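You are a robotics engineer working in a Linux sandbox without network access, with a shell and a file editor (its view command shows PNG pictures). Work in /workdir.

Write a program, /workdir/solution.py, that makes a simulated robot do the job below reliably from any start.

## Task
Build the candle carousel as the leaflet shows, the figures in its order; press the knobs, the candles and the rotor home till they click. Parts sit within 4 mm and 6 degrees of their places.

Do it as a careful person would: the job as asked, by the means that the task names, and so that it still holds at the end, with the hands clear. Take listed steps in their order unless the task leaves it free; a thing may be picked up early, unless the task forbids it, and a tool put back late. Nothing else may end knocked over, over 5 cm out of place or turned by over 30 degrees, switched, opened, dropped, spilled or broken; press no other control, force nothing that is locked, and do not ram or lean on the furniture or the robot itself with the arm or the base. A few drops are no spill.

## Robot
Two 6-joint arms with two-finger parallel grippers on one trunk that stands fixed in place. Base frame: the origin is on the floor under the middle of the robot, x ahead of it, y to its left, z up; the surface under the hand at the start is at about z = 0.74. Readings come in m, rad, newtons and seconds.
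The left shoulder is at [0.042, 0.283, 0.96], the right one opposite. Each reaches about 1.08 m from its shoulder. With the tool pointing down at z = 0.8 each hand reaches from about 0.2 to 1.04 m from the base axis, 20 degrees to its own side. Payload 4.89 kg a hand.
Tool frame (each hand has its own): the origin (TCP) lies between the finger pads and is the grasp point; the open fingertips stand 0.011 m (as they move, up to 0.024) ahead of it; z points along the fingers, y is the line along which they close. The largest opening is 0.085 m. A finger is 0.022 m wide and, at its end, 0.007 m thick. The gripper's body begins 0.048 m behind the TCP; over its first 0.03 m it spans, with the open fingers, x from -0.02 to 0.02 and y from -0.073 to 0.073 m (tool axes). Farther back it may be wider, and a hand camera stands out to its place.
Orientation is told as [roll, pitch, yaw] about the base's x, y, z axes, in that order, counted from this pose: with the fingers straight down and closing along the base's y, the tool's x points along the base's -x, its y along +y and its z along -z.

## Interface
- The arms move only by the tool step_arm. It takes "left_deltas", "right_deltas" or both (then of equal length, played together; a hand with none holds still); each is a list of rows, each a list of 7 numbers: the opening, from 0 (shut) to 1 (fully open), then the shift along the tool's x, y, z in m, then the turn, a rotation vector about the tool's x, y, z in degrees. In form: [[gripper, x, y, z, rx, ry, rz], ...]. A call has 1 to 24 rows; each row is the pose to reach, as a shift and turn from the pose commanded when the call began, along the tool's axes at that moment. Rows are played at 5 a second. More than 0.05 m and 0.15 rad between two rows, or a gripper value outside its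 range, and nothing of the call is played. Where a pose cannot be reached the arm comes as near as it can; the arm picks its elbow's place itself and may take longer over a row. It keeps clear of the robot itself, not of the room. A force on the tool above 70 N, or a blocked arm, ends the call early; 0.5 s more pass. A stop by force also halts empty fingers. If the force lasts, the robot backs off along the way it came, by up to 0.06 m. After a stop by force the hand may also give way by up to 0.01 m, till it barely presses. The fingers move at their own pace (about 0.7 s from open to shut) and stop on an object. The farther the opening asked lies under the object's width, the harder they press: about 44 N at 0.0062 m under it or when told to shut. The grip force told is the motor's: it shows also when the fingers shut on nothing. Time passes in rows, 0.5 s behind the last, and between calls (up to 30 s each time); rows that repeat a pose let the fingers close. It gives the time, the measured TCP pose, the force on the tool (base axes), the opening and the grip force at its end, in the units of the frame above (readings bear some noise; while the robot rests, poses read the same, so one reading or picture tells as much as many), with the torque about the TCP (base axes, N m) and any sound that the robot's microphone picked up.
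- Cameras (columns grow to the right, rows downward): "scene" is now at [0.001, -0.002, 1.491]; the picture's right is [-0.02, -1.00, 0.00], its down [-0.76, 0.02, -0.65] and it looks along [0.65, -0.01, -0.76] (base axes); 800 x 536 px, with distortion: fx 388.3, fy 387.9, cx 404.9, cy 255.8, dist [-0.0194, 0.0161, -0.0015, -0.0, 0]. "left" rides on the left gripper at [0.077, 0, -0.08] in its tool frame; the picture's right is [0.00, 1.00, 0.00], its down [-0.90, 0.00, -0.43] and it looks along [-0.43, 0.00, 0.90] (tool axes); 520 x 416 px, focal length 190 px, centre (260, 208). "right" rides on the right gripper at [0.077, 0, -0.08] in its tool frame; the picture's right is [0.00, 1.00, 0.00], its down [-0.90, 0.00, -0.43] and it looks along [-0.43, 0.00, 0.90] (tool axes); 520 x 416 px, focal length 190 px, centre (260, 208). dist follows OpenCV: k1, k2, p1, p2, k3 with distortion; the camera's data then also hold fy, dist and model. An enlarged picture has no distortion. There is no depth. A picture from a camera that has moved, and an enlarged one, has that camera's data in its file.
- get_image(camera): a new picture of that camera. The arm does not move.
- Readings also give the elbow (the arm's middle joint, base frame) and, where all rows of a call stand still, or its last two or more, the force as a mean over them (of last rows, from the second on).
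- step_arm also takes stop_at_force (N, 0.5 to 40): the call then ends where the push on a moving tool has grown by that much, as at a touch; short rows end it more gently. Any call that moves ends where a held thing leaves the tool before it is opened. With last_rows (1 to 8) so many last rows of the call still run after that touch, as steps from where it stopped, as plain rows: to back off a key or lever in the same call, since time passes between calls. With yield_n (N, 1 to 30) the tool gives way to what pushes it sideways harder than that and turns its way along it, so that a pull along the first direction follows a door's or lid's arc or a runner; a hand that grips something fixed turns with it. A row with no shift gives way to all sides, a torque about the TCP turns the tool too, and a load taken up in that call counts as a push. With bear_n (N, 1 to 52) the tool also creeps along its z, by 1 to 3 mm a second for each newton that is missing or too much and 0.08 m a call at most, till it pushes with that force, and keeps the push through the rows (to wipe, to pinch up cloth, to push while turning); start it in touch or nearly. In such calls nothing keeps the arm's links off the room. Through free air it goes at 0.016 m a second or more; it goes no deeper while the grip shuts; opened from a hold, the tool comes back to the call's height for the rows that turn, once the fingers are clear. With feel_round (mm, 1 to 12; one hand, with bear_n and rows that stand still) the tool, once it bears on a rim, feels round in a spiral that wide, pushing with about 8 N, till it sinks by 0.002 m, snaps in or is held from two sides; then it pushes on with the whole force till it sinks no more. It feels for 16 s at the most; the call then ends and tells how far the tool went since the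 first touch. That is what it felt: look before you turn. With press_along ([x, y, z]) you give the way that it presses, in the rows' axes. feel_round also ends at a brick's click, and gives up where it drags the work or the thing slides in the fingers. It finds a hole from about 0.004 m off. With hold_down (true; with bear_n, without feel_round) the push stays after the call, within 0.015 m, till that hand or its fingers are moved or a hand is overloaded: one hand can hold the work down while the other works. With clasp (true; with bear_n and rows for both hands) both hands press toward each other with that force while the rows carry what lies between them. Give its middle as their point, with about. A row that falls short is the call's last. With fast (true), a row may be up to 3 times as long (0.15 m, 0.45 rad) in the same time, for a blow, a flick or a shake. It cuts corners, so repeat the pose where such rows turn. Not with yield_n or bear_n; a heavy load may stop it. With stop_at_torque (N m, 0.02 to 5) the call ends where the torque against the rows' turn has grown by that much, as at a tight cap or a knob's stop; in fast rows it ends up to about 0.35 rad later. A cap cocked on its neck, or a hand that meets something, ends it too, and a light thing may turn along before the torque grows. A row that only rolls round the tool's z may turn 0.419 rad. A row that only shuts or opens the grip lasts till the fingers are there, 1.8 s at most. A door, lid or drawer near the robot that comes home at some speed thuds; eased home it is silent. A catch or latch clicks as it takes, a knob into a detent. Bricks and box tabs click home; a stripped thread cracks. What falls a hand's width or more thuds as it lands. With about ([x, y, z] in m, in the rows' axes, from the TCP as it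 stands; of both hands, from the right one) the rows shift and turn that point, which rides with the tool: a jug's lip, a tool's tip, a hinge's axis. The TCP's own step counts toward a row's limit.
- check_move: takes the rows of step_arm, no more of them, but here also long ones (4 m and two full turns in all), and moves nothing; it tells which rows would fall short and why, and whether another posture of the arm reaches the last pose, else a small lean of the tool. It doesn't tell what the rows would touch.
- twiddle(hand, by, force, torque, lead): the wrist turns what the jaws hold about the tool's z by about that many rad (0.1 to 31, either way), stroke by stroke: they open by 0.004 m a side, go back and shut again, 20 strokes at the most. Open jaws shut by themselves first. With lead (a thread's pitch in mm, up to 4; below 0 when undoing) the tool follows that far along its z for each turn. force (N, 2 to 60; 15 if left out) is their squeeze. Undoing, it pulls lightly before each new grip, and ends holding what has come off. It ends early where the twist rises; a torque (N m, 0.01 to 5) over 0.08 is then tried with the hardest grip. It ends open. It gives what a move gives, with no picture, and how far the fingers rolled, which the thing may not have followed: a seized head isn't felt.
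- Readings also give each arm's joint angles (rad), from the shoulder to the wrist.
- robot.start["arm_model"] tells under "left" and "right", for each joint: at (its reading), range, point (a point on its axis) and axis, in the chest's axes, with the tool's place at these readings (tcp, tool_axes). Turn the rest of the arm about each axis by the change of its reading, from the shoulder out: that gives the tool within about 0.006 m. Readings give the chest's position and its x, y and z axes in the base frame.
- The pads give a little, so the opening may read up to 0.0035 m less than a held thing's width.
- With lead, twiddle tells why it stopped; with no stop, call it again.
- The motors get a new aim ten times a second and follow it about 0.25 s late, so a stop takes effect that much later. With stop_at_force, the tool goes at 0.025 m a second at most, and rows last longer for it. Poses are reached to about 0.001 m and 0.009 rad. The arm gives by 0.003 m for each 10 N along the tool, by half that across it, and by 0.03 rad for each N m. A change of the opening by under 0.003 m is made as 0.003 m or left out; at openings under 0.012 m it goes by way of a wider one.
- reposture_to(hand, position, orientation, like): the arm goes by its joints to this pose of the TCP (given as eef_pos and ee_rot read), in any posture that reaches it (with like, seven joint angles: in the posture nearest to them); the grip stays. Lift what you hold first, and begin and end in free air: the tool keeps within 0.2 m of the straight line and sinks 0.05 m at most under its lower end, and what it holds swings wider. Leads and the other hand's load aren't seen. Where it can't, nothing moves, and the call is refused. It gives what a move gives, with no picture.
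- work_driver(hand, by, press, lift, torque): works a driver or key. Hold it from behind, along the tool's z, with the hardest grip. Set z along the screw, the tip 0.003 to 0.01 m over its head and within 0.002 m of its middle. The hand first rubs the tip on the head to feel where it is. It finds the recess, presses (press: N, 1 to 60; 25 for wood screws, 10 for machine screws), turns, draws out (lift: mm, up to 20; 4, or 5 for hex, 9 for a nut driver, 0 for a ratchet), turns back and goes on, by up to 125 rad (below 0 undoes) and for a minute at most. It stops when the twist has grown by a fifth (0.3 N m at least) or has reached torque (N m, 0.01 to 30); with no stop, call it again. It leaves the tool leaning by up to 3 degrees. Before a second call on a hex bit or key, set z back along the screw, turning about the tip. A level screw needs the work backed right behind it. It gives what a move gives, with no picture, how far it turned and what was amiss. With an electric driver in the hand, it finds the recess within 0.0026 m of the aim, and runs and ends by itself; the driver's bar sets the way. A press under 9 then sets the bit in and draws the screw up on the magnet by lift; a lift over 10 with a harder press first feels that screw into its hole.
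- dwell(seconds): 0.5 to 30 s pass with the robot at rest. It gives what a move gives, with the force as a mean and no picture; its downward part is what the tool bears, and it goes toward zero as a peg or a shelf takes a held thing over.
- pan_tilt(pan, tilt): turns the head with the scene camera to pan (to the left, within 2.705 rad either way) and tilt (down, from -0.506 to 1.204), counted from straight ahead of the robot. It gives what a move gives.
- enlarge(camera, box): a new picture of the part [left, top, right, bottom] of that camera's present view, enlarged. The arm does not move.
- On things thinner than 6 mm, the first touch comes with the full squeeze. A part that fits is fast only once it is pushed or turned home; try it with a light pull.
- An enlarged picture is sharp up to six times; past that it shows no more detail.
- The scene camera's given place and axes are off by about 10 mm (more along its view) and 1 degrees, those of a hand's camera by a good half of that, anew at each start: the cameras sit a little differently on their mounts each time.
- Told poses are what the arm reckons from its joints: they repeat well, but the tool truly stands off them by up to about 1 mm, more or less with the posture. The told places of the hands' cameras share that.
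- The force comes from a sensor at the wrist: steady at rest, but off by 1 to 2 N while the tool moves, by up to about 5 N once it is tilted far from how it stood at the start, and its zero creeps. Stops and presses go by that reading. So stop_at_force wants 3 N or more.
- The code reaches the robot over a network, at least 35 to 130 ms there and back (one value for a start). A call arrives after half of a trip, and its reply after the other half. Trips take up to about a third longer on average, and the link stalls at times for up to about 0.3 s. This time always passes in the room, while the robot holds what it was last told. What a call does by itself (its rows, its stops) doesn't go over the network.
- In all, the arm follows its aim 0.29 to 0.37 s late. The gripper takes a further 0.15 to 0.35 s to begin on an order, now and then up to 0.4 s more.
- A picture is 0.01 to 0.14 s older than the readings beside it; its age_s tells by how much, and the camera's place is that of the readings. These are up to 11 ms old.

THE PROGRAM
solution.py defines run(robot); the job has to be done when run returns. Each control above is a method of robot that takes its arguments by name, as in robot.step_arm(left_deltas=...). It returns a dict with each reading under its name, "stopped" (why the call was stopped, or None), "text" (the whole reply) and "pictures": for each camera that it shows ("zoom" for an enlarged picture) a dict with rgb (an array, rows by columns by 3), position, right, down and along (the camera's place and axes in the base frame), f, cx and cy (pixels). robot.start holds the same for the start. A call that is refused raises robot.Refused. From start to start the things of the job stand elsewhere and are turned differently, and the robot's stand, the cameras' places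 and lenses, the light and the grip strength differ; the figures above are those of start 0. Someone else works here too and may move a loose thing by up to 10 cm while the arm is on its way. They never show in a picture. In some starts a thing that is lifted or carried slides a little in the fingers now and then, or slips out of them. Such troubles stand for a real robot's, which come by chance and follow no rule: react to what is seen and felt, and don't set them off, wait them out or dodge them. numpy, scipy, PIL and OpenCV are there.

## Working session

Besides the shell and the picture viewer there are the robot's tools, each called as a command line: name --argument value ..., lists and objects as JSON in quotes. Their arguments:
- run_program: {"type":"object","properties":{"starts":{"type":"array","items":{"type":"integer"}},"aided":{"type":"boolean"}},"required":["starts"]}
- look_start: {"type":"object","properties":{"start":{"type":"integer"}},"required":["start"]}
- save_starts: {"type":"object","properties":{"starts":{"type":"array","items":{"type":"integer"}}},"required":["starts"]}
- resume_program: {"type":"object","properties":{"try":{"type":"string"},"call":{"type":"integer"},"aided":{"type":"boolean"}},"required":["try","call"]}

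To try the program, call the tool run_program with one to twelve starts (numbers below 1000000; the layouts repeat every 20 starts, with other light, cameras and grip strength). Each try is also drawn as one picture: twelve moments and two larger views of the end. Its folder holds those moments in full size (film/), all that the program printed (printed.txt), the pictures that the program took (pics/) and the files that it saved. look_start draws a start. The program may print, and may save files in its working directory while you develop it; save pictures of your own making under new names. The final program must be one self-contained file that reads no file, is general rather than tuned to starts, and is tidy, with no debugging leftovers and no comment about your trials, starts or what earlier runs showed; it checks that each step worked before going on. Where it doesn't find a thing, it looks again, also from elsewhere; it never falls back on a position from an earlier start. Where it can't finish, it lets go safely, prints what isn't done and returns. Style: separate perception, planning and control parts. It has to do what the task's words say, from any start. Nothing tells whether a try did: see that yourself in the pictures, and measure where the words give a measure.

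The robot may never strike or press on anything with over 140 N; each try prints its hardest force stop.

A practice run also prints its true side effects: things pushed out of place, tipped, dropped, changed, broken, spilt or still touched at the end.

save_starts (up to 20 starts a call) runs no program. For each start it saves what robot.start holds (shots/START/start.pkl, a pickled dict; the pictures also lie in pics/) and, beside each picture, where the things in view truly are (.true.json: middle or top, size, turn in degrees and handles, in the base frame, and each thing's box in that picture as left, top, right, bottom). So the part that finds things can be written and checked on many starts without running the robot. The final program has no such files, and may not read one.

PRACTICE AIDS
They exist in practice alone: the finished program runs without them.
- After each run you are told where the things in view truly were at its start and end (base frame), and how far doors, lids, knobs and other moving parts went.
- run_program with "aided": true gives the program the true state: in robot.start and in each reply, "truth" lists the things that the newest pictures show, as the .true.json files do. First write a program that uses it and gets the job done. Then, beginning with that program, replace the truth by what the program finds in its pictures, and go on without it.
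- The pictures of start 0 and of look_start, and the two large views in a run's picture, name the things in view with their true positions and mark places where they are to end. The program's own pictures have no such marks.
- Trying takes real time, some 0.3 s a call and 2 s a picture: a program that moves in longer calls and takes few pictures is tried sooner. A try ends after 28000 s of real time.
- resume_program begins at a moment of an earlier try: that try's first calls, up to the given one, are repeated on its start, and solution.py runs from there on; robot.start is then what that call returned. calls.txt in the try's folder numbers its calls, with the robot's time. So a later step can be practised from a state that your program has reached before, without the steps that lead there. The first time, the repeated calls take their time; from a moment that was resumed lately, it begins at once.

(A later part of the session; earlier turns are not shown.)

```bash
cd /workdir; ls; wc -l src/*.py; cat mk; cat build.py
```

```text
build.py
mk
pics
runs
shots
solution.py
src
start0
tmp
   122 src/arm.py
   109 src/fallen.py
    90 src/geometry.py
    68 src/job.py
    54 src/kinematics.py
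    31 src/leaflet.py
   166 src/parts.py
   418 src/planner.py
   290 src/scene.py
   236 src/search.py
   174 src/shapes.py
   375 src/skills.py
   308 src/vision.py
  2441 total
#!/bin/bash
# ./mk [python overrides]: dev build
cd /workdir; echo "$1" > tmp/over.py; python build.py tmp/dev.py tmp/over.py && python -c "import ast;ast.parse(open('solution.py').read())"
"""python build.py [extra files...]: joins src/*.py (and dev files) into solution.py"""
import sys,re,os
ORDER=['geometry','shapes','parts','leaflet','vision','search','fallen','scene','kinematics','planner','arm','skills','job']
out=[]
for f in [f'src/{m}.py' for m in ORDER]+sys.argv[1:]:
    if not os.path.exists(f): continue
    t=open(f).read()
    t=re.sub(r'^from (%s) import \*\n'%'|'.join(ORDER),'',t,flags=re.M)
    out.append(t.strip('\n')+'\n')
open('solution.py','w').write('\n\n'.join(out))
print(sum(o.count('\n') for o in out),'lines')
```

```bash
cd /workdir; cat src/job.py; cat src/scene.py
```

```text
from skills import *
# ======================================================================================
# The job: the leaflet step by step, with a fresh look at everything whenever a step fails.
# ======================================================================================

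TRIES_PER_STEP = 7


class Job(Builder):
    @property
    def working_arm(self):
        return max(self.arms, key=lambda arm: (bool(arm.load), not arm.parked))

    def draw_back(self, arm):
        """Takes the hand, with its load, slowly up and out of the work."""
        for top in self.room(arm).tops(arm.aim)[:1]:
            if top[2, 3] > arm.aim[2, 3]:
                arm.feel(top, 5 * MM, 15)

    def inspect(self, arm):
        """Looks at the build from all round and strikes the steps whose parts are not home; gives the views."""
        views = self.look_around(arm, self.scene.build_cloud, INSPECTION_LOOKS)
        self.scene.review_build(views)
        return views

    def recover(self, trouble):
        """Takes a fresh look at the build and, unless a part is in hand, at the table."""
        arm, scene = self.working_arm, self.scene
        self.draw_back(arm)
        views = []
        if trouble.place is not None:
            area = np.r_[trouble.place[:2], scene.floor] + circle(150, 0) * MM
            views = self.look_around(arm, area, ALL_ROUND_LOOKS)
        views += self.inspect(arm)
        if not arm.load and (scene.wanted or trouble.place is not None):
            scene.take_stock(views + self.survey())

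    def work(self):
        """Builds till an inspection finds all parts home, or till a step has failed too often."""
        failures, trouble = Counter(), None
        while max(failures.values(), default=0) < TRIES_PER_STEP:
            try:
                if trouble:
                    self.recover(trouble)
                trouble = None
                while self.scene.open_steps:
                    self.build(self.scene.open_steps[0])
                self.inspect(self.working_arm)
                if not self.scene.open_steps:
                    return
                raise Trouble("not all parts are home")
            except Trouble as newest:
                print(f"Trouble: {newest}.")
                failures[next(iter(self.scene.open_steps), None)] += 1
                trouble = newest

    def finish(self):
        for arm in self.arms:
            if arm.load:
                self.put_away(arm)
            self.park(arm)


def run(robot):
    job = Job(robot)
    job.get_ready()
    job.work()
    job.finish()
from fallen import *
# ======================================================================================
# Perception, part 4: keeping track of the build, the loose parts and what a hand holds.
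# ======================================================================================

SEEN, MISSING = 0.5, 0.35


def drift(kind, first, second):
    """How far a thing's ends (and its rim, unless it is round) lie apart in two poses."""
    ends = np.array([0 * UP, kind.height * UP] + [(kind.radius, 0, 0)] * bool(kind.symmetry))
    return np.linalg.norm(transform(first, ends) - transform(second, ends), axis=1).max()


def is_in_view(thing, views, others):
    return sum(len(view.outline(thing.kind, thing.pose, others)[0]) for view in views) >= 25


def measure_resting(part, views, others):
    """Measures a loose part from close by; a tall one may lean, and one that lies may be propped up."""
    pose, kind = part.pose, part.kind
    if kind is KNOB and lies(pose):
        starts = [nudged(pose, turns(pose, part.middle, UP * yaw)[0]) for yaw in np.arange(8) * np.pi / 4]
        part = max((sharpen(Thing(kind, start), views, 6 * MM, others) for start in starts), key=lambda seen: seen.quality)
    else:
        part = sharpen(part, views, 6 * MM, others)
    level = unit(np.cross(part.pose[:3, 2], UP)) if lies(pose) else None
    leans = [level * DEG] if lies(pose) else np.eye(3)[:2] * (0.5 * DEG if kind in (SPINDLE, POST, CANDLE) else 0.05 * DEG)
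    return fit(part, views, np.vstack([table_freedom(part, MM), turns(part.pose, part.middle, *leans)]), others=others)


def measure_seated(part, views, others, proud, sway):
    """Measures a built part, which may be turned and, if `proud`, not be down; a tall one's top may be `sway` off."""
    kind, pose, foot = part.kind, part.pose, part.pose[:3, 3]
    x, y, z = pose[:3, :3].T
    if kind in (SPINDLE, POST):
        swing = 2 * MM / kind.height
        sweeps = [(row, round(sway / (2 * MM))) for row in turns(pose, foot, x * swing, y * swing)]
        pose = best_aligned(kind, pose_grid(pose, *sweeps), views, 2 * MM, others, pull=3)[1]
    else:
        sweeps = zip(shifts(x * MM, y * MM, z * MM), (2, 2, 12 * proud))
        pose = best_aligned(kind, pose_grid(pose, *sweeps), views, MM, others, pull=3)[1]
    lean = {TURNTABLE: 2.0, BEARING: 0.1}.get(kind, 1.0) * DEG
    freedom = np.vstack([shifts(x * 0.5 * MM, y * 0.5 * MM, z * (0.5 if proud else 0.05) * MM),
                         turns(pose, pose[:3, 3], x * lean, y * lean, z * (3 if kind.symmetry else 0.01) * DEG)])
    return fit(Thing(kind, pose), views, freedom, slack=2.5 * MM, others=others)


def measure_tipped(turntable, place, views, others):
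    """Measures the turntable, which tips and turns at the lightest touch, most exactly at the peg at this place."""
    pose = turntable.pose
    pivot, outward = transform(pose, -UP * 12 * MM), unit(pose[:3, :3] @ (place * (1, 1, 0)))
    onward = np.cross(pose[:3, 2], outward)
    ways = np.vstack([turns(pose, pivot, onward * 0.7 * DEG, outward * 0.8 * DEG), shifts(outward * MM, onward * MM)])
    start = best_aligned(TURNTABLE, pose_grid(pose, *zip(ways, (10, 4, 2, 1))), views, 0.7 * MM, others, pull=10)[1]
    freedom = np.vstack([ways * [[5], [4], [1], [1]], shifts(UP * 0.3 * MM), turns(pose, pivot, pose[:3, 2] * 2 * DEG)])
    seen = fit(turntable, views, freedom, start, MM, others)
    peg = seen.pose @ upright(place)
    start = best_aligned(PEG, pose_grid(peg, (shifts(onward * 0.5 * MM)[0], 10)), views, 0.5 * MM, others, pull=10)[1]
    found = fit(Thing(PEG, peg), views, shifts(onward * 3 * MM, outward * 0.3 * MM, UP * 0.2 * MM), start, MM, others)
    if found.quality > SEEN:
        yaw = (found.pose - peg)[:3, 3] @ onward / np.hypot(*place[:2])
        seen.pose = seen.pose @ upright((0, 0, 0), yaw)
        seen.pose[:3, 3] += found.pose[:3, 3] - transform(seen.pose, place)
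    return seen


def settled_in_hand(part, grasp_point):
    """A part's pose in the tool's frame once the pads have turned it flush and centred it."""
    closing = part.pose[1, :3]
    if part.kind is CROSSBAR:
        flush = np.array([0, np.sign(closing[1]), 0])
    else:
        flush = unit(closing * ((0, 0, 1) if abs(closing[2]) > 0.7 else (1, 1, 0)))
    axes = part.pose[:3, :3] @ turn(np.cross(flush, closing))
    return make_pose(transform(part.pose, grasp_point) * (1, 0, 1) - axes @ grasp_point, axes)


def measure_gripped(load, view):
    """Measures a part (given in the tool's frame) that the pads have shut on, but not yet lifted."""
    part = Thing(load.kind, view.tool @ load.pose)
    x, y, z, pivot = view.tool[:3].T
    spin = 4 * DEG if part.kind.wheel else 0.2 * DEG
    freedom = np.vstack([shifts(np.cross(y, UP) * 0.5 * MM, y * 0.3 * MM, z * 0.3 * MM, UP * 0.2 * MM),
                         turns(part.pose, pivot, y * 0.2 * DEG, np.cross(y, UP) * 0.2 * DEG),
                         turns(part.pose, part.middle, UP * spin)])
    seen = fit(part, [view], freedom, slack=2 * MM)
    return Thing(load.kind, inverse(view.tool) @ seen.pose, seen.quality)


def measure_held(load, view):
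    """Measures a carried part (given in the tool's frame), which may have slid and swung between the pads."""
    part, (x, y, z, pivot) = Thing(load.kind, view.tool @ load.pose), view.tool[:3].T
    pivot = pivot + 12 * MM * z

    def refined(start, play):
        freedom = np.vstack([shifts(x * play, y * 0.1 * MM, z * play),
                             turns(start, pivot, x * 0.2 * DEG, y * play / 0.03, z * 0.2 * DEG)])
        return fit(part, [view], freedom, start)

    swing = np.clip(1.2 * MM / np.linalg.norm(part.cloud - pivot, axis=1).max(), 0.5 * DEG, 3 * DEG)
    sweeps = zip(np.vstack([shifts(x * MM, z * MM), turns(part.pose, pivot, y * swing)]), (8, 12, 8))
    still = refined(part.pose, 0.25 * MM)
    slid = refined(best_aligned(part.kind, pose_grid(part.pose, *sweeps), [view], 1.2 * MM, pull=5)[1], 2 * MM)
    seen = slid if slid.quality > still.quality + 0.15 else still
    if load.kind is CROSSBAR:
        seen = fit(seen, [view], turns(seen.pose, pivot, y * 2 * DEG))
    return Thing(load.kind, inverse(view.tool) @ seen.pose, seen.quality)


class Scene:
    """What is known of the table: the base, the parts built onto it (by step), the loose parts and the rest."""

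    def __init__(self, base):
        self.base, self.floor = base, base.pose[2, 3]
        self.built, self.pressed, self.loose = {}, {}, []
        self.rack, self.stands = None, []
        self.clutter = self.places = np.zeros((0, 3))

    @property
    def open_steps(self):
        return [step for step in LEAFLET if step not in self.built or step.clicks and step not in self.pressed]

    @property
    def racked(self):
        return [part for part in self.loose if self.rack and not lies(part.pose)
                and RACK.hull.distance(transform(inverse(self.rack.pose), part.pose[:3, 3])) < 0]

    @property
    def things(self):
        return [self.base, *self.built.values(), *self.loose, *self.stands, *([self.rack] if self.rack else [])]

    @property
    def build_cloud(self):
        return np.vstack([thing.cloud for thing in (self.base, *self.built.values())])

    @property
    def wanted(self):
        """The kinds of the parts that are still to be built in, but whose place is not known."""
        known = Counter(part.kind for part in self.loose)
        return list((Counter(step.kind for step in LEAFLET if step not in self.built) - known).elements())

    def near(self, point, reach, *besides):
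        return [thing for thing in self.things if thing not in besides
                and np.linalg.norm((thing.middle - point)[:2]) < reach + thing.kind.radius]

    def obstacles(self, *besides, sway=True):
        """Points on everything; a free spindle counts with all the room that it may sway in, or else as upright."""
        things = [thing for thing in self.things if thing not in besides]
        if SPINDLE_STEP in self.built and CROSSBAR_STEP not in self.built:
            things = [thing for thing in things if sway or thing is not self.built[SPINDLE_STEP]]
            things.append(Thing(SWAY if sway else SPINDLE, self.seat(SPINDLE_STEP)))
        if all(step in self.built for step in FIGURE_STEPS):
            things.append(Thing(ROUND, self.built[TURNTABLE_STEP].pose))
        return cKDTree(np.vstack([self.clutter, *(thing.cloud for thing in things)]))

    # ---- the build

    def seat(self, step):
        """Where a step's part belongs, given how its host stands."""
        host = self.built[step.host] if step.host else self.base
        seat = host.pose @ upright(np.array(step.place) * MM)
        return make_pose(seat[:3, 3], self.base.pose[:3, :3]) if step is SPINDLE_STEP else seat

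    def move(self, host, pose):
        """Moves the base (host None) or a built part, with all that it carries."""
        thing = self.built[host] if host else self.base
        change = pose @ inverse(thing.pose)
        thing.pose = pose
        for step, part in self.built.items():
            if step.host is host:
                self.move(step, change @ part.pose)

    def undo(self, host):
        """Strikes a step, and those that rest on it, from the built ones."""
        for step in [step for step in self.built if step.host is host]:
            self.undo(step)
        self.pressed.pop(host, None)
        return self.built.pop(host)

    def measure_base(self, views):
        """Measures the base anew; tells whether it was found, or None if the views do not show its place."""
        views = [view for view in views if view.shows(view.project(self.base.cloud)).mean() > 0.5]
        if not views:
            return None
        seen = sharpen(self.base, views, 4 * MM, self.near(self.base.middle, 0.15, self.base))
        if seen.quality > SEEN:
            self.move(None, seen.pose)
        return bool(seen.quality > SEEN)

    def measure_built(self, step, views, proud=False):
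        """Measures a built part anew; tells whether it was found, or None if the views leave that open."""
        part, sway = self.built[step], (28 if step is SPINDLE_STEP else 8 if proud else 2) * MM
        others = self.near(self.base.middle, 0.15, part)
        if step is SPINDLE_STEP and CROSSBAR_STEP in self.built:
            self.move(step, self.seat(step))
            sway = 2 * MM
        if not is_in_view(part, views, others):
            return None
        if part.kind.wheel:
            self.move(step, self.turned(step, views, others))
        seen = measure_seated(part, views, others, proud, sway)
        if seen.quality > SEEN:
            self.move(step, seen.pose)
        return True if seen.quality > SEEN else False if seen.quality < MISSING else None

    def measure_peg(self, step, views):
        """Measures the turntable for a figure's step; gives how high that peg is tipped, or None if it is not seen."""
        turntable, place = self.built[TURNTABLE_STEP], np.array(step.place) * MM
        seen = measure_tipped(turntable, place, views, self.near(turntable.middle, 0.15, turntable))
        if seen.quality < MISSING:
            return None
        self.move(TURNTABLE_STEP, seen.pose)
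        return seen.pose[2, :2] @ place[:2]

    def turned(self, step, views, others):
        """The turntable's or the rotor's pose after it may have turned by itself; figures tell by how much."""
        part = self.built[step]
        figures = [figure for figure in self.built if figure.host is step]
        if not figures:
            return nearest_turn(Thing(part.kind, aligned(part.kind, part.pose, views, 3 * MM, others, False)), part.pose)
        poses = np.array([part.pose @ upright((0, 0, 0), yaw) for yaw in np.arange(0, 360, 2) * DEG])
        scores = sum(colour_scores(figure.kind, poses @ upright(np.array(figure.place) * MM), views) for figure in figures)
        return poses[ndimage.gaussian_filter1d(scores, 3, mode="wrap").argmax()]

    def is_home(self, step):
        """Whether a built part is down on its seat and stands straight on it."""
        error = inverse(self.seat(step)) @ self.built[step].pose
        return np.hypot(*error[:2, 3]) < 3 * MM and abs(error[2, 3]) < 2.5 * MM and lean_of(error) < 7 * DEG

    def review_build(self, views):
        """Measures the whole build anew; parts that are not home count as loose, or as lost if they are not seen."""
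        if self.measure_base(views) is False:
            base = find_part(BASE, views, self.floor, [False], others=self.stands, tries=2)
            if base:
                self.move(None, nearest_turn(base, self.base.pose))
        for step in LEAFLET:
            found = self.measure_built(step, views, proud=True) if step in self.built else None
            if found and self.is_home(step):
                self.settle(step)
            elif found is False or found and not self.pressed.get(step):
                part = self.undo(step)
                self.loose += [part] * found

    def settle(self, step):
        """Takes a part that is home to be exactly as high as its seat."""
        seat, pose = self.seat(step), self.built[step].pose
        self.move(step, shifted(pose, -seat[:3, 2] * (inverse(seat) @ pose)[2, 3]))

    # ---- the table

    @staticmethod
    def mask(views, things):
        for view in views:
            view.mask(things)

    def take_stock(self, views):
        """Brings everything on the table up to date, from views that cover it."""
        grid, on_table = table_top(views, self.floor)
        self.stands = find_stands(views, grid, on_table)
        self.mask(views, [self.base, *self.built.values(), *self.stands])
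        self.find_rack(views)
        self.loose = [part for part in self.loose if part.quality and part in self.racked or self.is_still_there(part, views)]
        self.mask(views, self.things)
        for kind in sorted(self.wanted, key=lambda kind: -kind.radius):
            self.add(find_part(kind, views, self.floor, [kind is KNOB], others=self.stands), views)
        self.places = grid[::4, ::4][ndimage.binary_erosion(on_table, iterations=24)[::4, ::4]]
        clutter = find_clutter(views, grid, on_table)
        known = cKDTree(np.vstack([thing.cloud[:, :2] for thing in (self.base, *self.built.values(), *self.loose)]))
        self.clutter = clutter[known.query(clutter[:, :2])[0] > 10 * MM]

    def is_still_there(self, thing, views):
        return sharpen(thing, views, 3 * MM, self.near(thing.middle, 0.2, thing)).quality > 0.6

    def find_rack(self, views):
        if self.rack and self.is_still_there(self.rack, views):
            return
        rack = find_part(RACK, views, self.floor, [False], others=self.stands, tries=2)
        if rack and self.rack:
            for part in self.racked:
                part.pose = rack.pose @ inverse(self.rack.pose) @ part.pose
        elif rack:
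            self.loose += [Thing(kind, rack.pose @ upright(np.r_[place, RACK_FLOOR] * MM))
                           for kind in (SPINDLE, POST, CANDLE) for place in RACK_PLACES[kind.name]]
        self.rack = rack or self.rack

    def add(self, part, views):
        if part:
            self.loose.append(part)
            self.mask(views, self.things)
```

```bash
cd /workdir; cat src/skills.py
```

```text
from arm import *
# ======================================================================================
# Control, part 2: getting about and looking.
# ======================================================================================

SURVEY_HEIGHT = 1.15
SURVEY_STOPS = ((0.47, 0.36, -20, 0), (0.76, 0.36, 5, 10), (0.80, 0.08, 30, 12), (0.62, 0.15, 75, 0), (0.50, 0.05, 15, 0))
SURVEY_BOXES = ([20, 0, 307, 230], [213, 0, 500, 230])
PARKING_PLACE = np.array([0.38, 0.62, 1.2])

# Ways to look at a spot: the hand's yaw and tilt (degrees), and where the spot is from the camera (m, tool axes).
CALIBRATION_LOOKS = ((-60, 20, (-0.03, 0, 0.2)), (0, 0, (-0.025, 0, 0.17)), (0, 35, (-0.035, 0, 0.24)),
                     (60, 10, (-0.025, 0, 0.17)), (120, 20, (-0.03, 0, 0.2)))
INSPECTION_LOOKS = ((-70, 25, (-0.04, 0, 0.26)), (-10, 40, (-0.04, 0, 0.26)), (50, 35, (-0.04, 0, 0.26)),
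                    (110, 25, (-0.04, 0, 0.26)), (0, -20, (0.04, 0, 0.26)))
ALL_ROUND_LOOKS = ((0, 30, (-0.04, 0, 0.28)), (0, 0, (-0.04, 0.17, 0.25)), (0, -15, (0.05, 0, 0.27)),
                   (0, 0, (-0.04, -0.17, 0.25)))


class Lookout:
    """Moves the arms through the room, one at a time, and keeps the scene up to date."""

    def __init__(self, robot):
        self.arms = [Arm(robot, "right"), Arm(robot, "left")]
        self.scene = None

    def room(self, arm):
        opening = arm.width if arm.load else arm.opening
        return Room(self.scene.obstacles(), self.scene.floor, arm.kinematics, opening, arm.load)

    def travel(self, arm, goal):
        for other in self.arms:
            if other is not arm:
                self.park(other)
        route = self.room(arm).route(arm.aim, goal)
        if route is None:
            raise Trouble("there is no clear route")
        arm.parked = False
        arm.move(*route)

    def park(self, arm):
        if not arm.parked:
            place = make_pose(PARKING_PLACE * (1, arm.kinematics.side, 1), tool_axes(0))
            route = self.room(arm).route(arm.aim, place) if self.scene else None
            arm.move(*(route or [at_height(arm.aim, max(SURVEY_HEIGHT, arm.aim[2, 3]))] * 3 + [place]))
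            arm.parked = True

    def survey(self, shift=(0, 0, 0)):
        """Views that cover the table, from high above it."""
        views = []
        for arm, other in (self.arms[::-1], self.arms):
            self.park(other)
            if self.scene:
                self.park(arm)
            arm.opening, arm.parked, side = FULL_OPENING, False, arm.kinematics.side
            arm.move(at_height(arm.aim, max(SURVEY_HEIGHT, arm.aim[2, 3])))
            for x, y, yaw, tilt in SURVEY_STOPS:
                arm.move(make_pose(np.array([x, side * y, SURVEY_HEIGHT]) + shift, tool_axes(side * yaw * DEG, tilt * DEG)))
                views += [arm.view(box) for box in SURVEY_BOXES]
        return views

    def look_around(self, arm, points, looks):
        """Views of some points from several sides, each from as near as there is room."""
        views, middle = [], (points.min(axis=0) + points.max(axis=0)) / 2
        if not arm.load:
            arm.set_fingers(FULL_OPENING)
        room = self.room(arm)
        for yaw, tilt, sight in looks:
            axes = tool_axes(-arm.kinematics.side * yaw * DEG, tilt * DEG)
            for scale in np.arange(1, 2, 0.15):
                tool = make_pose(middle - axes @ (arm.camera.mount[:3, 3] + scale * np.array(sight)), axes)
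                if room.is_roomy(tool) and room.route(arm.aim, tool):
                    self.travel(arm, tool)
                    views.append(arm.look_at(points, 5 * MM))
                    break
        return views

    def look_over(self, arm, tool, rise, *sights):
        """Goes to the lookout over a tool pose; gives it, and views of each (points, room) from both its sides."""
        lookouts = self.room(arm).lookouts(tool, rise)
        if lookouts is None:
            raise Trouble("there is no room to look")
        top, (first, second) = lookouts
        self.travel(arm, first)
        views = [arm.look_at(*sight) for sight in sights]
        arm.move(second)
        return top, views + [arm.look_at(*sight) for sight in sights]

    def get_ready(self):
        """Finds the base and the parts, and the true mounts of both cameras."""
        views = self.survey()
        base = find_base([arm.camera for arm in self.arms], views)
        if base is None:
            raise Trouble("the base was not found")
        self.scene = Scene(base)
        self.scene.take_stock(views)
        for arm in self.arms:
            seen = recalibrate(self.look_around(arm, base.cloud, CALIBRATION_LOOKS), base)
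            self.scene.move(None, seen.pose)

    def measure_build(self, steps, views):
        """Measures the base and the parts of these steps; those must be found where they were built in."""
        if self.scene.measure_base(views) is False:
            raise Trouble("the base is not where it was")
        for step in steps:
            if self.scene.measure_built(step, views) is False:
                raise Trouble(f"the {step.kind.name} is not where it was put")


# ======================================================================================
# Control, part 3: taking parts and putting them in.
# ======================================================================================

AWKWARD = 3.0
TOUCH_FORCE, SEAT_FORCE, GRIP_PRESS_FORCE, TOP_PRESS_FORCE = 4, 6, 30, 50
LIGHT_PUSH, GUIDING_PUSH = 1.4, 6
HOVER, HOPS = 2.5 * MM, 16

# How far outside its peg a figure is aimed, try by try: a peg that is pushed down swings outward, into the hole.
OUTWARD_AIMS = np.array([0.9, 0.9, 1.8, 0.2, 2.6, 1.3]) * MM


def supports_of(step):
    """The steps whose parts show where this step's part has to go."""
    if step.kind is CROSSBAR:
        return [SPINDLE_STEP, *POST_STEPS]
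    return [SPINDLE_STEP, TURNTABLE_STEP] if step.host is TURNTABLE_STEP else [step.host] * bool(step.host)


def tool_for(arm, pose, goal, height=0.0):
    """The tool's pose with its load this high over a pose, and turned about its axis to be most like `goal`."""
    spin = heading((inverse(pose) @ goal)[:3, 0])
    if arm.load.kind is CROSSBAR:
        spin -= wrap(spin, np.pi)
    return pose @ upright(UP * height, spin) @ inverse(arm.load.pose)


class Builder(Lookout):
    def build(self, step):
        """Does one step of the leaflet, or what is left of it, and checks the result."""
        if step not in self.scene.built:
            transfer = self.fetch(step)
            self.put_in(transfer.arm, step, transfer.goal)
            self.check(transfer.arm, step)
        if step.clicks and step not in self.scene.pressed:
            self.check(self.press_from_above(step), step)

    # ---- taking and setting down

    def fetch(self, step):
        """Gets a part for this step into a hand, held so that it can be put in; gives the way to its seat."""
        staged = False
        for _ in range(6):
            arm = next((arm for arm in self.arms if arm.load), None)
            if arm:
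                transfer = arm.load.kind is step.kind and TransferPlanner([arm], self.scene, arm.carried).to_seat(step)
                if transfer:
                    return transfer
                self.put_away(arm)
            part = next((part for part in self.scene.loose if part.kind is step.kind), None)
            if part is None:
                raise Trouble(f"no {step.kind.name} was found")
            transfer, to_seat = self.plan(part, step, np.inf if staged else AWKWARD)
            if self.take(part, transfer) and not to_seat:
                self.set_down(transfer.arm, transfer.goal)
                staged = True
        raise Trouble(f"the {step.kind.name} could not be taken")

    def plan(self, part, step, awkward):
        """Takes a part straight to its seat, or first to an open place if it is awkward to get at."""
        planner = TransferPlanner(self.arms, self.scene, part)
        direct = planner.to_seat(step)
        if direct and direct.cost < awkward:
            return direct, True
        staging = planner.to_open_place()
        if staging and (direct is None or staging.cost < direct.cost - 1):
            return staging, False
        if direct is None:
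            raise Trouble(f"there is no way to get at the {part.kind.name}", part.middle)
        return direct, True

    def take(self, part, transfer):
        """Looks at a part from close by and takes it; tells False if it lies too far off for this transfer."""
        scene, arm, grasp = self.scene, transfer.arm, transfer.grasp
        arm.opening = grasp.width + GRASP_PLAY
        top, views = self.look_over(arm, part.pose @ grasp.pick, LOOK_RISE, (part.cloud, 12 * MM))
        others = scene.near(part.middle, 0.2, part)
        seen = measure_resting(part, views, others)
        if seen.quality < SEEN:
            part.quality = 0
            raise Trouble(f"the {part.kind.name} is not where it was", part.middle)
        moved, part.pose = drift(part.kind, part.pose, seen.pose), seen.pose
        if moved > 4 * MM:
            return False
        pick = part.pose @ grasp.pick
        arm.move(at_height(pick, top[2, 3]))
        if not arm.feel(pick, 5 * MM, TOUCH_FORCE):
            arm.failed_at.append(pick)
            raise Trouble("the fingers met something", part.middle)
        last_view = arm.look_at(part.cloud, 5 * MM)
        if fit(part, [last_view], table_freedom(part, MM), others=others).quality < 0.6 * seen.quality:
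            raise Trouble(f"the {part.kind.name} has been moved", part.middle)
        part.pose = fit(part, [*views, last_view], table_freedom(part, MM), others=others).pose
        self.grip(arm, part, grasp)
        arm.feel(shifted(arm.aim, UP * 0.025), 5 * MM, 12)
        return True

    def grip(self, arm, part, grasp):
        arm.set_fingers(0)
        if abs(arm.width - grasp.width) > 3.5 * MM:
            arm.failed_at.append(arm.aim)
            arm.set_fingers(grasp.width + GRASP_PLAY)
            raise Trouble(f"the fingers missed the {part.kind.name}", part.middle)
        self.scene.loose.remove(part)
        arm.load_width = arm.width
        pads = transform(inverse(part.pose) @ arm.pose, UP * 15 * MM)
        held = Thing(part.kind, inverse(arm.pose) @ part.pose)
        arm.load = Thing(part.kind, settled_in_hand(held, UP * np.clip(pads[2], 0, part.kind.height)))
        arm.load = measure_gripped(arm.load, arm.look_at(arm.carried.cloud, 5 * MM, through_load=True))
        arm.taken_from = arm.carried.pose

    def check_load(self, arm):
        """Looks whether the part has slid in the fingers, and allows for it; tells by how much."""
        before = arm.load
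        arm.load = measure_held(before, arm.look_at(arm.carried.cloud, 10 * MM, through_load=True))
        return drift(before.kind, before.pose, arm.load.pose)

    def let_go(self, arm, push=0.0):
        """Eases off till the arm gives by `push` at most, opens a little and draws off; gives the part as it was left."""
        arm.play([at_height(arm.aim, max(arm.aim[2, 3], arm.pose[2, 3] - push))])
        part, arm.load = arm.carried, None
        arm.set_fingers(arm.width + RELEASE_PLAY)
        arm.move(shifted(arm.aim, -0.06 * arm.aim[:3, 2] if part.kind is TURNTABLE else UP * 0.03), stride=0.01)
        return part

    def set_down(self, arm, goal):
        self.travel(arm, shifted(goal @ inverse(arm.load.pose), UP * LOOK_RISE))
        self.check_load(arm)
        tool = goal @ inverse(arm.load.pose)
        arm.move(shifted(tool, UP * 0.03))
        arm.feel(shifted(tool, UP * 4 * MM), 5 * MM, TOUCH_FORCE)
        arm.feel(shifted(tool, -UP * 3 * MM), 1 * MM, TOUCH_FORCE)
        self.scene.loose.insert(0, self.let_go(arm))

    def put_away(self, arm):
        """Sets the load down in an open place, or else where it was taken from."""
        transfer = TransferPlanner([arm], self.scene, arm.carried).to_open_place()
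        self.set_down(arm, transfer.goal if transfer else arm.taken_from)

    # ---- putting in

    def put_in(self, arm, step, goal):
        """Brings the held part over its seat, turned like `goal`, lowers it home and lets it go."""
        scene = self.scene
        gates, _ = gates_of(scene, step)
        top, views = self.look_over(arm, goal @ inverse(arm.load.pose), rise_for(step), (scene.build_cloud, 5 * MM),
                                    (transform(*gates[0])[None], 25 * MM))
        self.measure_build(supports_of(step), views)
        near = tool_for(arm, gates_of(scene, step)[0][0][0], goal, 0.015)
        arm.move(at_height(near, top[2, 3]), near, stride=0.02)
        if self.check_load(arm) > 3 * MM:
            raise Trouble(f"the {step.kind.name} slid in the fingers")
        arm.clicked = False
        if step in FIGURE_STEPS:
            self.watch_peg(arm, step, views)
            self.lower_figure(arm, step, goal)
        else:
            self.lower(arm, step, goal)
        scene.built[step] = self.let_go(arm, 3 * MM * step.clicks)
        if step in FIGURE_STEPS:
            scene.built[step].pose = scene.seat(step)
        if step.clicks and arm.clicked:
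            scene.pressed[step] = True

    def lower(self, arm, step, goal):
        """Lowers a part through its gates till it is felt to sit; presses it if it is to click."""
        (gates, seat), aside = gates_of(self.scene, step), np.zeros(3)
        for number, (gate, point) in enumerate(gates):
            sways = step is TURNTABLE_STEP or step is CROSSBAR_STEP and number == 0
            aside = self.thread(arm, goal, gate, point, aside, LIGHT_PUSH if sways else GUIDING_PUSH)
        seat = shifted(seat, aside)
        if arm.feel(tool_for(arm, seat, goal, 2.5 * MM), 3 * MM, SEAT_FORCE):
            arm.feel(tool_for(arm, seat, goal, -4 * MM), 1 * MM, SEAT_FORCE)
        if step.clicks:
            self.press(arm, GRIP_PRESS_FORCE, 2 * MM)
        if (inverse(seat) @ arm.carried.pose)[2, 3] > min(0.6 * step.depth, 8) * MM:
            arm.failed_at.append(arm.aim)
            raise Trouble(f"the {step.kind.name} does not go down")

    def thread(self, arm, goal, gate, point, expected, push):
        """Feels a point of the part past a tip or a mouth, trying aside if it catches; gives how far aside."""
        search = HoleSearch(expected)
        for _ in range(HOPS):
            aside = search.best_spot()
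            above = tool_for(arm, shifted(gate, aside), goal, HOVER)
            if arm.feel(above, 3 * MM, TOUCH_FORCE):
                arm.steady(above, transform(arm.load.pose, point))
                start, way = arm.aim, -gate[:3, 2] * (HOVER + 3.5 * MM)
                if arm.sink(way, push):
                    return aside + np.cross(unit(way), np.cross((arm.aim - start)[:3, 3], unit(way)))
            search.rule_out(transform(arm.carried.pose, point) - transform(gate, point))
            arm.play([at_height(arm.aim, above[2, 3] + 0.5 * MM)])
            if arm.load.kind is CROSSBAR:
                self.check_load(arm)
        arm.failed_at.append(arm.aim)
        raise Trouble(f"the {arm.load.kind.name} does not go in")

    def lower_figure(self, arm, step, goal):
        """Lowers a figure onto its peg. The turntable gives way to a push too light to be felt, so it is watched."""
        for outward in OUTWARD_AIMS:
            for height in (5 * MM, HOVER):
                seat = self.scene.seat(step)
                seat = shifted(seat, outward * unit(seat[:3, 3] - transform(self.scene.built[step.host].pose, 6 * MM * UP)))
                above = tool_for(arm, seat, goal, PEG.height + height)
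                arm.move(above, stride=5 * MM)
                tipped = self.watch_peg(arm, step)
            arm.steady(above, arm.load.pose[:3, 3])
            rest, free, gap = min(tipped, 0.7 * MM), True, np.inf
            while free and gap > 1.6 * MM:
                free = arm.sink(-seat[:3, 2] * 1.25 * MM, LIGHT_PUSH)
                sunk = rest - self.watch_peg(arm, step)
                gap = (inverse(self.scene.seat(step)) @ arm.carried.pose)[2, 3]
                free &= sunk < (1.5 if gap > PEG.height - 1.2 * MM else 3) * MM
            if gap < 6 * MM:
                return self.ease_down(arm, step, min(gap, 1.6 * MM))
            arm.move(at_height(arm.aim, above[2, 3] + 3 * MM), stride=2 * MM)
            self.watch_peg(arm, step)
        arm.failed_at.append(arm.aim)
        raise Trouble(f"the {step.kind.name} does not go on its peg")

    def ease_down(self, arm, step, gap):
        """Lets the turntable take a figure's weight gently: if it swung over by itself, it might topple."""
        scene, turntable = self.scene, self.scene.built[TURNTABLE_STEP]
        swing = tipping(scene, [each for each in FIGURE_STEPS if each is step or each in scene.built])
        arm.move(swing @ shifted(arm.aim, -turntable.pose[:3, 2] * (gap - 0.5 * MM)), stride=1 * MM)
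        scene.move(SPINDLE_STEP, swing @ scene.built[SPINDLE_STEP].pose)
        self.watch_peg(arm, step)

    def watch_peg(self, arm, step, earlier_views=()):
        tipped = self.scene.measure_peg(step, [*earlier_views, arm.look_at(self.scene.built[step.host].cloud, 5 * MM)])
        if tipped is None:
            raise Trouble("the turntable is not where it was")
        return tipped

    def press(self, arm, force, travel):
        """Pushes straight down, a little harder each time, till it clicks or that force or travel is reached."""
        lowest = arm.pose[2, 3] - travel
        for _ in range(20):
            if arm.clicked or arm.force[2] > force or arm.pose[2, 3] < lowest:
                return
            arm.play(rows_along([arm.aim, shifted(arm.aim, -UP * 1.5 * MM)], 1.01 * MM))

    def press_from_above(self, step):
        """Presses a part home with the shut fingertips; gives the arm that did it."""
        found = TransferPlanner(self.arms, self.scene, self.scene.built[step]).onto_top()
        if found is None:
            raise Trouble(f"there is no room to press the {step.kind.name}")
        arm, tool = found
        arm.opening, arm.clicked = 0.0, False
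        self.travel(arm, shifted(tool, UP * 0.02))
        arm.feel(shifted(tool, -UP * 4 * MM), 2 * MM, TOUCH_FORCE)
        self.press(arm, TOP_PRESS_FORCE, 10 * MM)
        self.scene.pressed[step] = arm.clicked
        arm.move(shifted(tool, UP * 0.015), stride=0.01)
        return arm

    def check(self, arm, step):
        """Looks whether the part of this step is home."""
        scene = self.scene
        _, views = self.look_over(arm, arm.aim, 0.025, (scene.build_cloud, 5 * MM), (scene.built[step].cloud, 10 * MM))
        self.measure_build([each for each in supports_of(step) if each is not BEARING_STEP], views)
        found = scene.measure_built(step, views, proud=True)
        if not (found and scene.is_home(step) or found is not False and scene.pressed.get(step)):
            raise Trouble(f"the {step.kind.name} is not home")
        scene.settle(step)
```

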